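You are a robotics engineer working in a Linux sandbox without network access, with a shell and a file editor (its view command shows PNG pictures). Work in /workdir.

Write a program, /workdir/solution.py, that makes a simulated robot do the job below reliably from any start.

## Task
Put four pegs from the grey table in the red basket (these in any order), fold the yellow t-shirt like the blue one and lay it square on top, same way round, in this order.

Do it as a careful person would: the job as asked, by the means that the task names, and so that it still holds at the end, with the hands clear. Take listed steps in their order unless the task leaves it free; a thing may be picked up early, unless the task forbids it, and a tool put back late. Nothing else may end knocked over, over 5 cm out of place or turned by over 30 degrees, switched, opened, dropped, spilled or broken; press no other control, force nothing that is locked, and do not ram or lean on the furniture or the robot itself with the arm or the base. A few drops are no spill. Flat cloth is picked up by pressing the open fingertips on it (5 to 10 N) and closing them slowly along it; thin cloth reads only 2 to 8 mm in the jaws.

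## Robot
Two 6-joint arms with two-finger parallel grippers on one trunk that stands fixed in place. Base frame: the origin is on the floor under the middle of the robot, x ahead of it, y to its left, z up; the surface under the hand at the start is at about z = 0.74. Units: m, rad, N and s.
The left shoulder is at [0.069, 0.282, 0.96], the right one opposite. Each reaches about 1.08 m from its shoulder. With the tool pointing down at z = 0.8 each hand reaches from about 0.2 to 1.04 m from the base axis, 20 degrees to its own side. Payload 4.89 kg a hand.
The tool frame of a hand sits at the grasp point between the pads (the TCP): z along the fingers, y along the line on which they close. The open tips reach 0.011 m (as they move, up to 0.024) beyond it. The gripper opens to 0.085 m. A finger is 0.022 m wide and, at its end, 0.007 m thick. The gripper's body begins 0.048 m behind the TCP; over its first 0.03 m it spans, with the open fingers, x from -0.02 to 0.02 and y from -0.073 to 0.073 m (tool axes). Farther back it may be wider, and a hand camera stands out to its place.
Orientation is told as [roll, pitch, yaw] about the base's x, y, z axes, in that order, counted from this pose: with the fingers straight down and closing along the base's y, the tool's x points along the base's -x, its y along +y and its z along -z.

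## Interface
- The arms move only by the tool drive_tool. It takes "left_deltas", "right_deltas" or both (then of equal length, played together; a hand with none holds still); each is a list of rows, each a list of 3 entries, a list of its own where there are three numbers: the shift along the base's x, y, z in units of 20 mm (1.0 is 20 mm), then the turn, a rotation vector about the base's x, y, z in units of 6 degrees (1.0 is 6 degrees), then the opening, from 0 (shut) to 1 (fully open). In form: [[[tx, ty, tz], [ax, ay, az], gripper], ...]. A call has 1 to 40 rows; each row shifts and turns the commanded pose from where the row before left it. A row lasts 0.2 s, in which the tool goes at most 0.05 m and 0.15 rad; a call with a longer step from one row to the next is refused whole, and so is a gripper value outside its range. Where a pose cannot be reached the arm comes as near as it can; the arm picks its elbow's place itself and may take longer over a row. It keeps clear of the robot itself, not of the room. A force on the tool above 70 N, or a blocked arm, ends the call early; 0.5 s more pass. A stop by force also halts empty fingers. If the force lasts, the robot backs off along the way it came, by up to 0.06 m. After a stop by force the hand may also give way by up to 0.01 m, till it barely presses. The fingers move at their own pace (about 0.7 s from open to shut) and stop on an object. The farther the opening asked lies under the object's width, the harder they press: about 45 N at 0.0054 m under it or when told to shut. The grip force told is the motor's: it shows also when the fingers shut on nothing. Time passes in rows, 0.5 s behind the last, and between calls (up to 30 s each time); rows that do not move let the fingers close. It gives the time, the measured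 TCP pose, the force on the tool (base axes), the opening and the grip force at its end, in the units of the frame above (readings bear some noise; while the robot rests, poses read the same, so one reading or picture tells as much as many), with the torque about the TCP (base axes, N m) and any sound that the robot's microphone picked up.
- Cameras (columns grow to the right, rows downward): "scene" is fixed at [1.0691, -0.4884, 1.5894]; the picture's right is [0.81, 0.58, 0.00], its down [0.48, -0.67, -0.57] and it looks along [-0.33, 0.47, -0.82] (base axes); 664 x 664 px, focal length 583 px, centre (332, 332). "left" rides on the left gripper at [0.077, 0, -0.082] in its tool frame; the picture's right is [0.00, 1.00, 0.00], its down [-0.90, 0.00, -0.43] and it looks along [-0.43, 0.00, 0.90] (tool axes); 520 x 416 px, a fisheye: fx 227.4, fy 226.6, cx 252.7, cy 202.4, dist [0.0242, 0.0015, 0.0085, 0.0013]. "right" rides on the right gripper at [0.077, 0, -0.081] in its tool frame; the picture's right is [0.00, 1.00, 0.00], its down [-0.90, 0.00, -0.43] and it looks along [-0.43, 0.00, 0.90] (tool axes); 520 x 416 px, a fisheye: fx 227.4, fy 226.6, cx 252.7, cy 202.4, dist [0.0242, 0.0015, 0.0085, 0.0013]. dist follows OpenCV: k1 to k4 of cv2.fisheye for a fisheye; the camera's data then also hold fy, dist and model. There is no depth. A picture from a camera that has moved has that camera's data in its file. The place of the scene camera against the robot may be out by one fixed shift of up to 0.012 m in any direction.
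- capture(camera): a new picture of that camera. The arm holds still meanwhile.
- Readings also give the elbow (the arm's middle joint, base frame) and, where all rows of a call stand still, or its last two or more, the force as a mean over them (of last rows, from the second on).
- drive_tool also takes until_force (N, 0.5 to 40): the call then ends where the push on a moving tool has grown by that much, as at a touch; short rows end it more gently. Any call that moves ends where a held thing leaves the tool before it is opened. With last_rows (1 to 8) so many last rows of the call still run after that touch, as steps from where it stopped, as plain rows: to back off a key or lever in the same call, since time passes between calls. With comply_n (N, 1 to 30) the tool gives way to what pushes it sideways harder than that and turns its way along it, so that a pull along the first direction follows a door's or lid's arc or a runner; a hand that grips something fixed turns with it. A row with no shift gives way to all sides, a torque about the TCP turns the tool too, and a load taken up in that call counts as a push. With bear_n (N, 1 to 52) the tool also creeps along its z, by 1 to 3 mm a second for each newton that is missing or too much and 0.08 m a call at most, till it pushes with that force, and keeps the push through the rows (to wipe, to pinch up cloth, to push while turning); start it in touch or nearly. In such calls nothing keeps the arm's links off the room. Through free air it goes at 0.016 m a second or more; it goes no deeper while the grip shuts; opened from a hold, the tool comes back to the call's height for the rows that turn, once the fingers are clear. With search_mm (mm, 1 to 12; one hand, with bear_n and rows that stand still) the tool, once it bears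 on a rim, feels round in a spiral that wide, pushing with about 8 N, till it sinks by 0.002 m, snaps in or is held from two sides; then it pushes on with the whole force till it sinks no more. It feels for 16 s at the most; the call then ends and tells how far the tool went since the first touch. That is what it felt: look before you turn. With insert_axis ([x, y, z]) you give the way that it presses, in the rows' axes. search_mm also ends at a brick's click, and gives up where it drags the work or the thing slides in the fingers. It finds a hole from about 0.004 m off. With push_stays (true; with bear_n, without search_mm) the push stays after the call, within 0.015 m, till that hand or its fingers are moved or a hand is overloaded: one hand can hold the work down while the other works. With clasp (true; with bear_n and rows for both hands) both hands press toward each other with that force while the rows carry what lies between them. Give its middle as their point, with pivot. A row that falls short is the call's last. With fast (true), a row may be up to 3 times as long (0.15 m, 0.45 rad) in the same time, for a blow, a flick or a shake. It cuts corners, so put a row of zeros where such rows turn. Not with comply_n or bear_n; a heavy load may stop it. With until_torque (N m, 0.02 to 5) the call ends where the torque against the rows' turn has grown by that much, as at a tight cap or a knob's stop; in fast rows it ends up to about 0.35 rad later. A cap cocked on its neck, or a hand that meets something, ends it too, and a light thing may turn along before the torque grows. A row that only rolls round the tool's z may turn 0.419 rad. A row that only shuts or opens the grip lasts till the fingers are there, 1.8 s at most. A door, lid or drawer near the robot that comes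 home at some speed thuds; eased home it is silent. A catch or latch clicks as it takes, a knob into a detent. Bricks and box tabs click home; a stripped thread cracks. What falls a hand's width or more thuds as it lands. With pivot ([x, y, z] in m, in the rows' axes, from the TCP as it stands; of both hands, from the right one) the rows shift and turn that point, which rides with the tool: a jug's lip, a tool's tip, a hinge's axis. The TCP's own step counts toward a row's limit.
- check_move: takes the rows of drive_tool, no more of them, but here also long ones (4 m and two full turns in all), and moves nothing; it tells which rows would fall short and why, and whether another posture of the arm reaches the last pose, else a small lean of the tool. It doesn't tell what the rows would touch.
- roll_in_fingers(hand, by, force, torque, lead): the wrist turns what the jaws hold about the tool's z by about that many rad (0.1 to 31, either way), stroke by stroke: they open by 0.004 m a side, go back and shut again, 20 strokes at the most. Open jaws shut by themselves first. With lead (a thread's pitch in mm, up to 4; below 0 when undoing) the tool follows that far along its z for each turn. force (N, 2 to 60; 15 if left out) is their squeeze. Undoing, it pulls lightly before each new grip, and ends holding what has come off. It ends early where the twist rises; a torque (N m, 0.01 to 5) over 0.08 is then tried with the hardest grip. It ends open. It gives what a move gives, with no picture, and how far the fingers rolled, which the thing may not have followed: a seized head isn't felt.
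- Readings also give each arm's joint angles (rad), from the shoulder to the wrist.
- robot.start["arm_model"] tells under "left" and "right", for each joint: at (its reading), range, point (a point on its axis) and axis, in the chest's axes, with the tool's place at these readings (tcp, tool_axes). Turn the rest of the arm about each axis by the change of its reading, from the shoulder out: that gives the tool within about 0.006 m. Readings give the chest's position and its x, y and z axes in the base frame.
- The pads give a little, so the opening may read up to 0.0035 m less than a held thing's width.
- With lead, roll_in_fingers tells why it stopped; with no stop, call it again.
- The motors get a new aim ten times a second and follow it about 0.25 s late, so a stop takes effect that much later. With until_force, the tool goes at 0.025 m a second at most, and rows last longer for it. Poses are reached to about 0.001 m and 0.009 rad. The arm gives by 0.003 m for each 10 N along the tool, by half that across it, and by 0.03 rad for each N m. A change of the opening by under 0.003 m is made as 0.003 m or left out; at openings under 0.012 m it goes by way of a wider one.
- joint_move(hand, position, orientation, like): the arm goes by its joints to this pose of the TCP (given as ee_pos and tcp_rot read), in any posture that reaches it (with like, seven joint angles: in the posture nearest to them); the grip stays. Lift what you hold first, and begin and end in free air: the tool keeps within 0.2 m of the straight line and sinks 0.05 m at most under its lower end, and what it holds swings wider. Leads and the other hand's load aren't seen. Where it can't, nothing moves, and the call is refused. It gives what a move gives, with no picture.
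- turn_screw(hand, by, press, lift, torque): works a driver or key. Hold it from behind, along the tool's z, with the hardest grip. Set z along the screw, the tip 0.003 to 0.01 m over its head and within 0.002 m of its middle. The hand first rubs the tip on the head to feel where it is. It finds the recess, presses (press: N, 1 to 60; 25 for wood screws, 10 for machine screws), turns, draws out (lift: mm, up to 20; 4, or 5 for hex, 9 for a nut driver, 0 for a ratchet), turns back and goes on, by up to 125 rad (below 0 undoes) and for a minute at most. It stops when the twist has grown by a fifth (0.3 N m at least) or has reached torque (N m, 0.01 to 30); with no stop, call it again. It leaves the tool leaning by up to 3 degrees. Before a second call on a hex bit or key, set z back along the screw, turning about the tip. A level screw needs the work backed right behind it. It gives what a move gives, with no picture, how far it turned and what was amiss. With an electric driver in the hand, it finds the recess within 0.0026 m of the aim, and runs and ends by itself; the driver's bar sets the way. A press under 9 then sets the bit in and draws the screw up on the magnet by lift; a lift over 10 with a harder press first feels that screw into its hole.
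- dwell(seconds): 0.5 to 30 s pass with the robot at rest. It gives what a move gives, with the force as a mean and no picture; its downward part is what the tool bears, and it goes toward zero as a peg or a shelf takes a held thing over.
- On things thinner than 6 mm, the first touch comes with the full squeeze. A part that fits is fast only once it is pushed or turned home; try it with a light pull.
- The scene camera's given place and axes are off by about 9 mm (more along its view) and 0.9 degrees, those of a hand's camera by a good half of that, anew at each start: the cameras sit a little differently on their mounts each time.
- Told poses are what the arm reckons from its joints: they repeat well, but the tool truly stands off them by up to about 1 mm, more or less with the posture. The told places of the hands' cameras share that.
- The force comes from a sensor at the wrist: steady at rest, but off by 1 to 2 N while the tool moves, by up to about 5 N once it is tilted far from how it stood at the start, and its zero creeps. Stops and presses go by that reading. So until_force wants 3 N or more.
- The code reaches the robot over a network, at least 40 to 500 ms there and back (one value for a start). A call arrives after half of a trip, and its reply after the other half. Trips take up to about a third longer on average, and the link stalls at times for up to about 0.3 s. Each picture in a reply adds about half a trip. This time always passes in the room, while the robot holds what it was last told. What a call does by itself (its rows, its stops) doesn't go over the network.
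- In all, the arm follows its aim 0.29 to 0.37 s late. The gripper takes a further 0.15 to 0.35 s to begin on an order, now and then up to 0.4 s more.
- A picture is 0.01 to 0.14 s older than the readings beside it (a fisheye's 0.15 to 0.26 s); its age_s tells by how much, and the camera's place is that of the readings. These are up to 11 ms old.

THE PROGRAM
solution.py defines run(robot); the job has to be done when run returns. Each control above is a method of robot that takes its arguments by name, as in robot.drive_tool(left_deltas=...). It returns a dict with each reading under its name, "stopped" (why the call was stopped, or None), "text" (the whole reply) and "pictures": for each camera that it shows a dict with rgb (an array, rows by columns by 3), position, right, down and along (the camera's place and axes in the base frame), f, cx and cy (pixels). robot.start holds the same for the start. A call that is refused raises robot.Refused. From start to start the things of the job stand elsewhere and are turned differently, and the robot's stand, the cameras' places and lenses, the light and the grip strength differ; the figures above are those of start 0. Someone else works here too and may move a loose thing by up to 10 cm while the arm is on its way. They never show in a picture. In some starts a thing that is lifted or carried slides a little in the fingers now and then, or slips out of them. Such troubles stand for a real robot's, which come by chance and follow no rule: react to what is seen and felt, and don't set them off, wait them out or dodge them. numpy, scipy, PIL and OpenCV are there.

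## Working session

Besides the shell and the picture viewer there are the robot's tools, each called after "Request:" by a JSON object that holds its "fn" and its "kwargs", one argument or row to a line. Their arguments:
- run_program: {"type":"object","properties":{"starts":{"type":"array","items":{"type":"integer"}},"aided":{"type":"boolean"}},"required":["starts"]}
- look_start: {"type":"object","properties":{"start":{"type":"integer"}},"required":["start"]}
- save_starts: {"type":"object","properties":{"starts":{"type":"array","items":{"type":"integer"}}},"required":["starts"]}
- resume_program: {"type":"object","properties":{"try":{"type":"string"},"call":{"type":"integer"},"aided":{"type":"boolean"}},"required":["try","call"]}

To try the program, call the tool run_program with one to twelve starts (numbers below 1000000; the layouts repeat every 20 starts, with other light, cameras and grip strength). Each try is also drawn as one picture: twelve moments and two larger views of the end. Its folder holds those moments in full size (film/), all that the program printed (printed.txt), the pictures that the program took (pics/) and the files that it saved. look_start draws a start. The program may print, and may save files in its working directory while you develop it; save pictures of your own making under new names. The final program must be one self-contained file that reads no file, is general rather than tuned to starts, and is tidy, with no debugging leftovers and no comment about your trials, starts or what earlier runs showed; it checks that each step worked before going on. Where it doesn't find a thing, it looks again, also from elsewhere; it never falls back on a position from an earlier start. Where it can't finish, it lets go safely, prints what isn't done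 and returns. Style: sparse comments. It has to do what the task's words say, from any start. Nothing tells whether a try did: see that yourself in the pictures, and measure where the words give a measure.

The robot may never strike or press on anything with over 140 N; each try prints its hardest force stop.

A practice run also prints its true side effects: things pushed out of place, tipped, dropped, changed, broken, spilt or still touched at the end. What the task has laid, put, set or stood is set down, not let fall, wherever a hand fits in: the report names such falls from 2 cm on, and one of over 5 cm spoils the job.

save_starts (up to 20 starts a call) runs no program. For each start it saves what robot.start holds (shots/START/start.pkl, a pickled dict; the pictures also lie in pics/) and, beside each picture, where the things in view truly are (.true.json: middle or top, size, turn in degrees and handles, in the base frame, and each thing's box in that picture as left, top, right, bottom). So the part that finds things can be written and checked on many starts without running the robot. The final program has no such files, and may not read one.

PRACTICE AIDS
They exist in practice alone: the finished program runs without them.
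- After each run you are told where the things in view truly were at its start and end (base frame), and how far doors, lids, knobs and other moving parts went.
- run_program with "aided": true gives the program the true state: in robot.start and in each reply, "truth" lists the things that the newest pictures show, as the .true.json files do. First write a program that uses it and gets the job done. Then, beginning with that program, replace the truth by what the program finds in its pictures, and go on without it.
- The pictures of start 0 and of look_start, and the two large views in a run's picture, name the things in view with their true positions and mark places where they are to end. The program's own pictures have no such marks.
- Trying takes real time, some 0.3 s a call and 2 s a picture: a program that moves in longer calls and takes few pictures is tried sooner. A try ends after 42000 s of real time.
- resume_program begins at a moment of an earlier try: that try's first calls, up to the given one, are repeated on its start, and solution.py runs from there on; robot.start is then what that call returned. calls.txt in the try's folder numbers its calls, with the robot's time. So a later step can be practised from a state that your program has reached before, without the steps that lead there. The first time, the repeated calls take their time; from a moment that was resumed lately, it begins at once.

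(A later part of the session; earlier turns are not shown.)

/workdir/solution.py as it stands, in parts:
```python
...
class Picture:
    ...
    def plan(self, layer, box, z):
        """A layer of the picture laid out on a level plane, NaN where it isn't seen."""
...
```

View /workdir/pics/a.png

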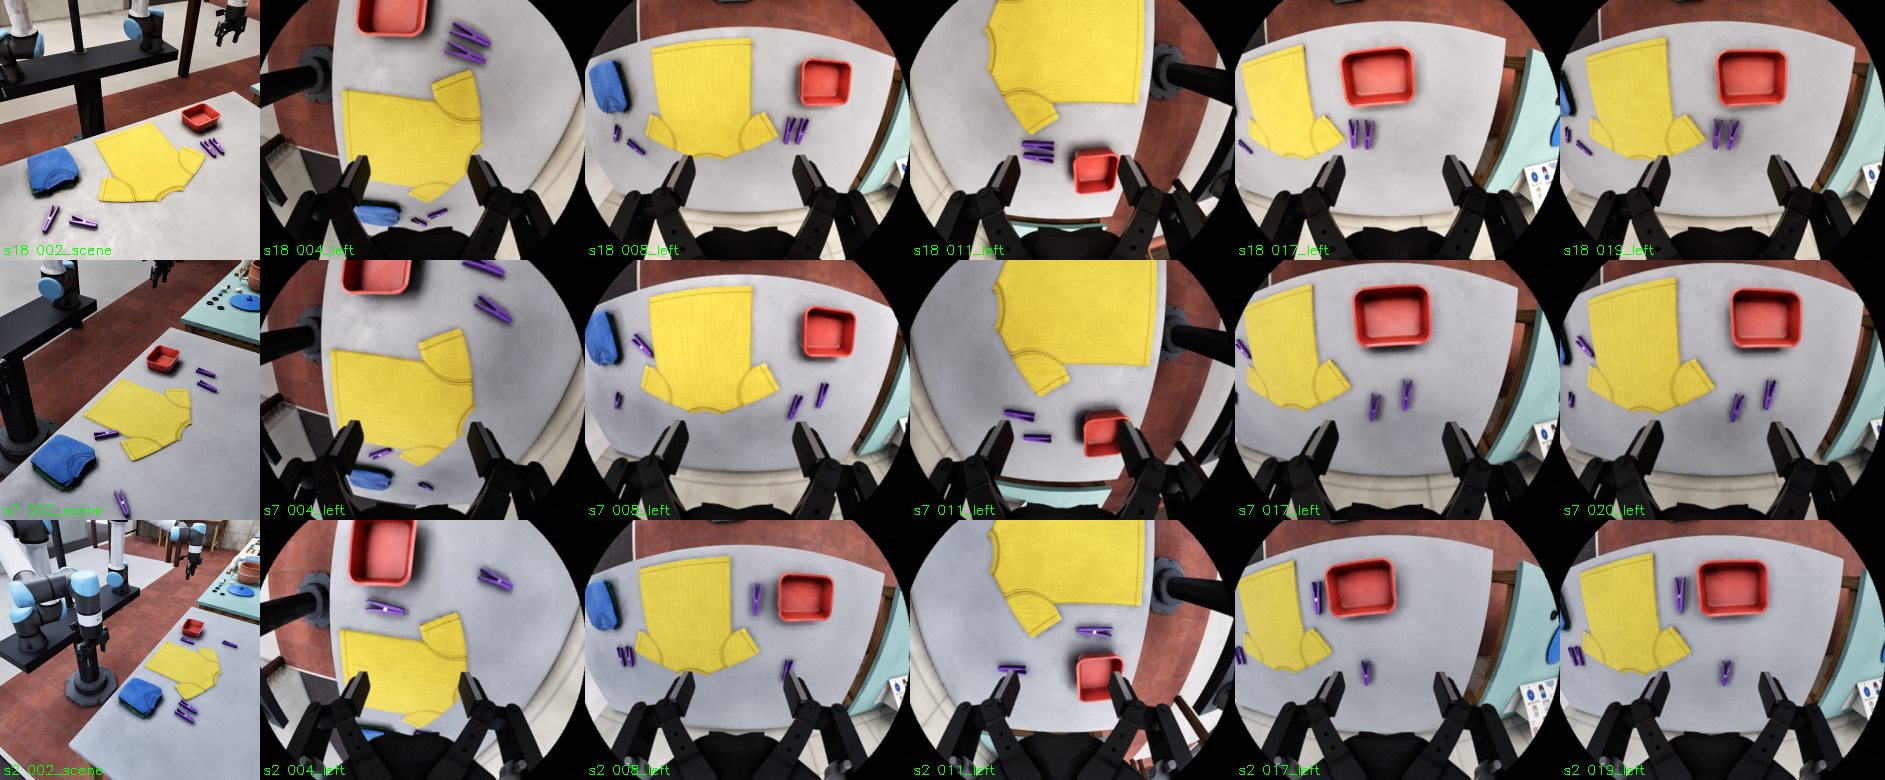

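```bash
cd /workdir; grep -h odd runs/006_start2/log.txt | head -1 | cut -c1-420; cat > /tmp/t.py <<'E'
import sys,glob,json,numpy as np,cv2
ns={}; exec(open('/workdir/solution.py').read(),ns)
def load(f):
    p=json.load(open(f[:-4]+'.json')); p['rgb']=cv2.imread(f)[...,::-1].copy(); return p
ims=[]
for s,n in((18,'017_left'),(7,'017_left'),(2,'017_left'),(2,'120_right'),(9,'*_left')):
    f=sorted(glob.glob(f'/workdir/runs/006_start{s}/pics/{n}.png'))[-1]; P=ns['Picture'](load(f),np.zeros(6))
    t=P.plan('red',(0.5,0.85,0.15,0.4),0.79); ims.append(cv2.applyColorMap(np.clip(np.nan_to_num(t)*320,0,255).astype(np.uint8),cv2.COLORMAP_JET))
    print(s,'tiles',np.nanpercentile(t[:60],[5,50,99]).round(2),'basket',np.nanpercentile(t[180:270,60:180],[1,10,50,90]).round(2))
row=[cv2.resize(cv2.imread(sorted(glob.glob(f'/workdir/runs/006_start{s}/pics/{n}.png'))[-1])[60:300,100:400],(438,350)) for s,n in((2,'097_right'),(2,'120_right'),(2,'112_right'))]
a=np.hstack(ims); b=np.hstack(row); W=max(a.shape[1],b.shape[1])
cv2.imwrite('/workdir/pics/a.png',np.vstack([np.pad(r,((0,0),(0,W-r.shape[1]),(0,0))) for r in (a,b)]))
E
python3 /tmp/t.py 2>&1 | grep -v -i warn
```

```text
[  93] odd: {'stopped': "stopped in row 20 (left hand): the force on the tool changed by as much as was asked; the commanded pose now lies on the row's line, as far along as the tool got"} |   41.2 l[0.9683 0.2604 0.7424] g0.0364 F0.8 r[ 0.5797 -0.4804  1.0006] g0.0851 F0.3
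  return _nanquantile_unchecked(
18 tiles [0.   0.42 0.45] basket [0.39 0.41 0.53 0.76]
7 tiles [nan nan nan] basket [0.36 0.39 0.52 0.75]
2 tiles [nan nan nan] basket [0.47 0.5  0.59 0.75]
2 tiles [0.06 0.07 0.38] basket [-0.36 -0.28  0.44  0.71]
9 tiles [0.33 0.39 0.43] basket [nan nan nan nan]
```

View /workdir/pics/a.png

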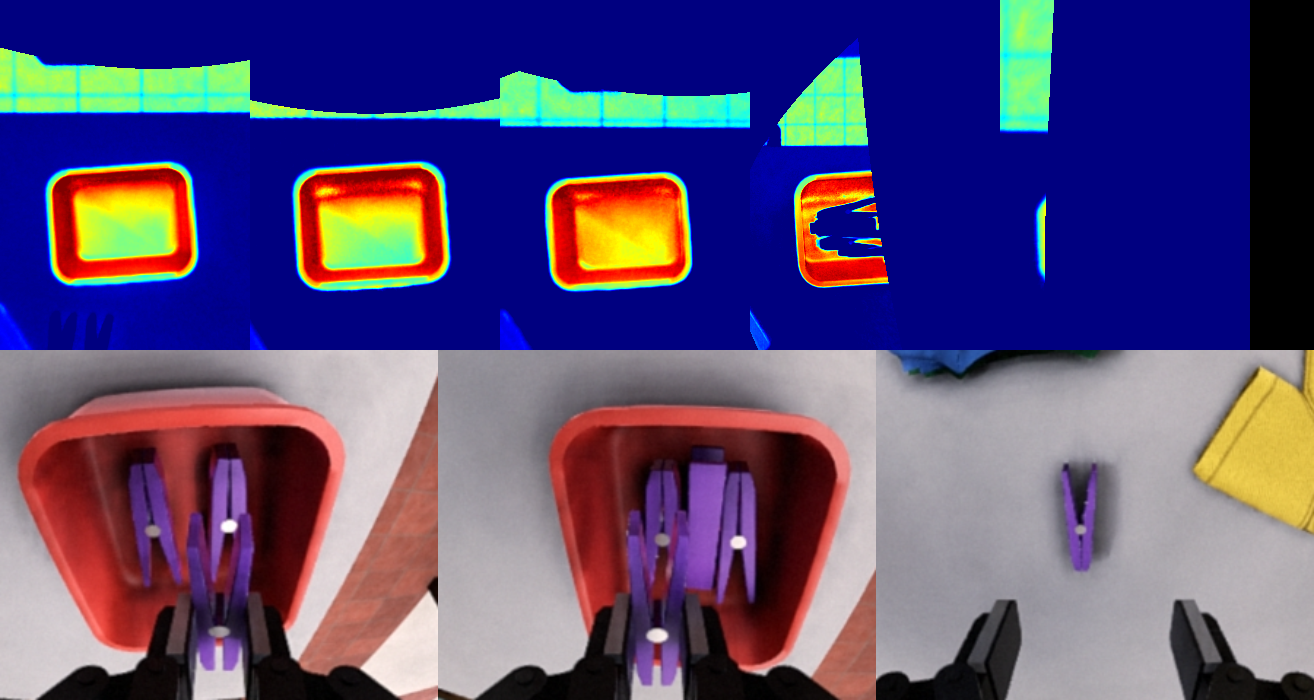

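```bash
cd /workdir; cat > /tmp/t.py <<'E'
import sys,glob,json,numpy as np,cv2
from scipy import ndimage
ns={}; exec(open('/workdir/solution.py').read(),ns)
def load(f):
    p=json.load(open(f[:-4]+'.json')); p['rgb']=cv2.imread(f)[...,::-1].copy(); return p
ims=[];ims2=[]
for s in(2,4,9,19):
    f=sorted(glob.glob(f'/workdir/runs/006_start{s}/pics/*_right.png'))[-2]; P=ns['Picture'](load(f),np.zeros(6))
    box=(0.61,0.83,-0.48,-0.26); t=P.plan('shade',box,0.775); m=P.plan('blue',box,0.775)>0.22
    ims.append(np.clip((t-np.median(t[m]))*250+160,0,255).astype(np.uint8))
    d=ndimage.grey_closing(ndimage.gaussian_filter(t,1.0),size=(11,11))-ndimage.gaussian_filter(t,1.0); d[~ndimage.binary_erosion(m,iterations=6)]=0
    ims2.append(np.clip(d*1500,0,255).astype(np.uint8))
cv2.imwrite('/workdir/pics/a.png',cv2.resize(np.vstack([np.hstack(ims),np.hstack(ims2)]),None,fx=1.5,fy=1.5))
E
python3 /tmp/t.py 2>&1 | grep -v -i warn
```

```text
(no output)
```

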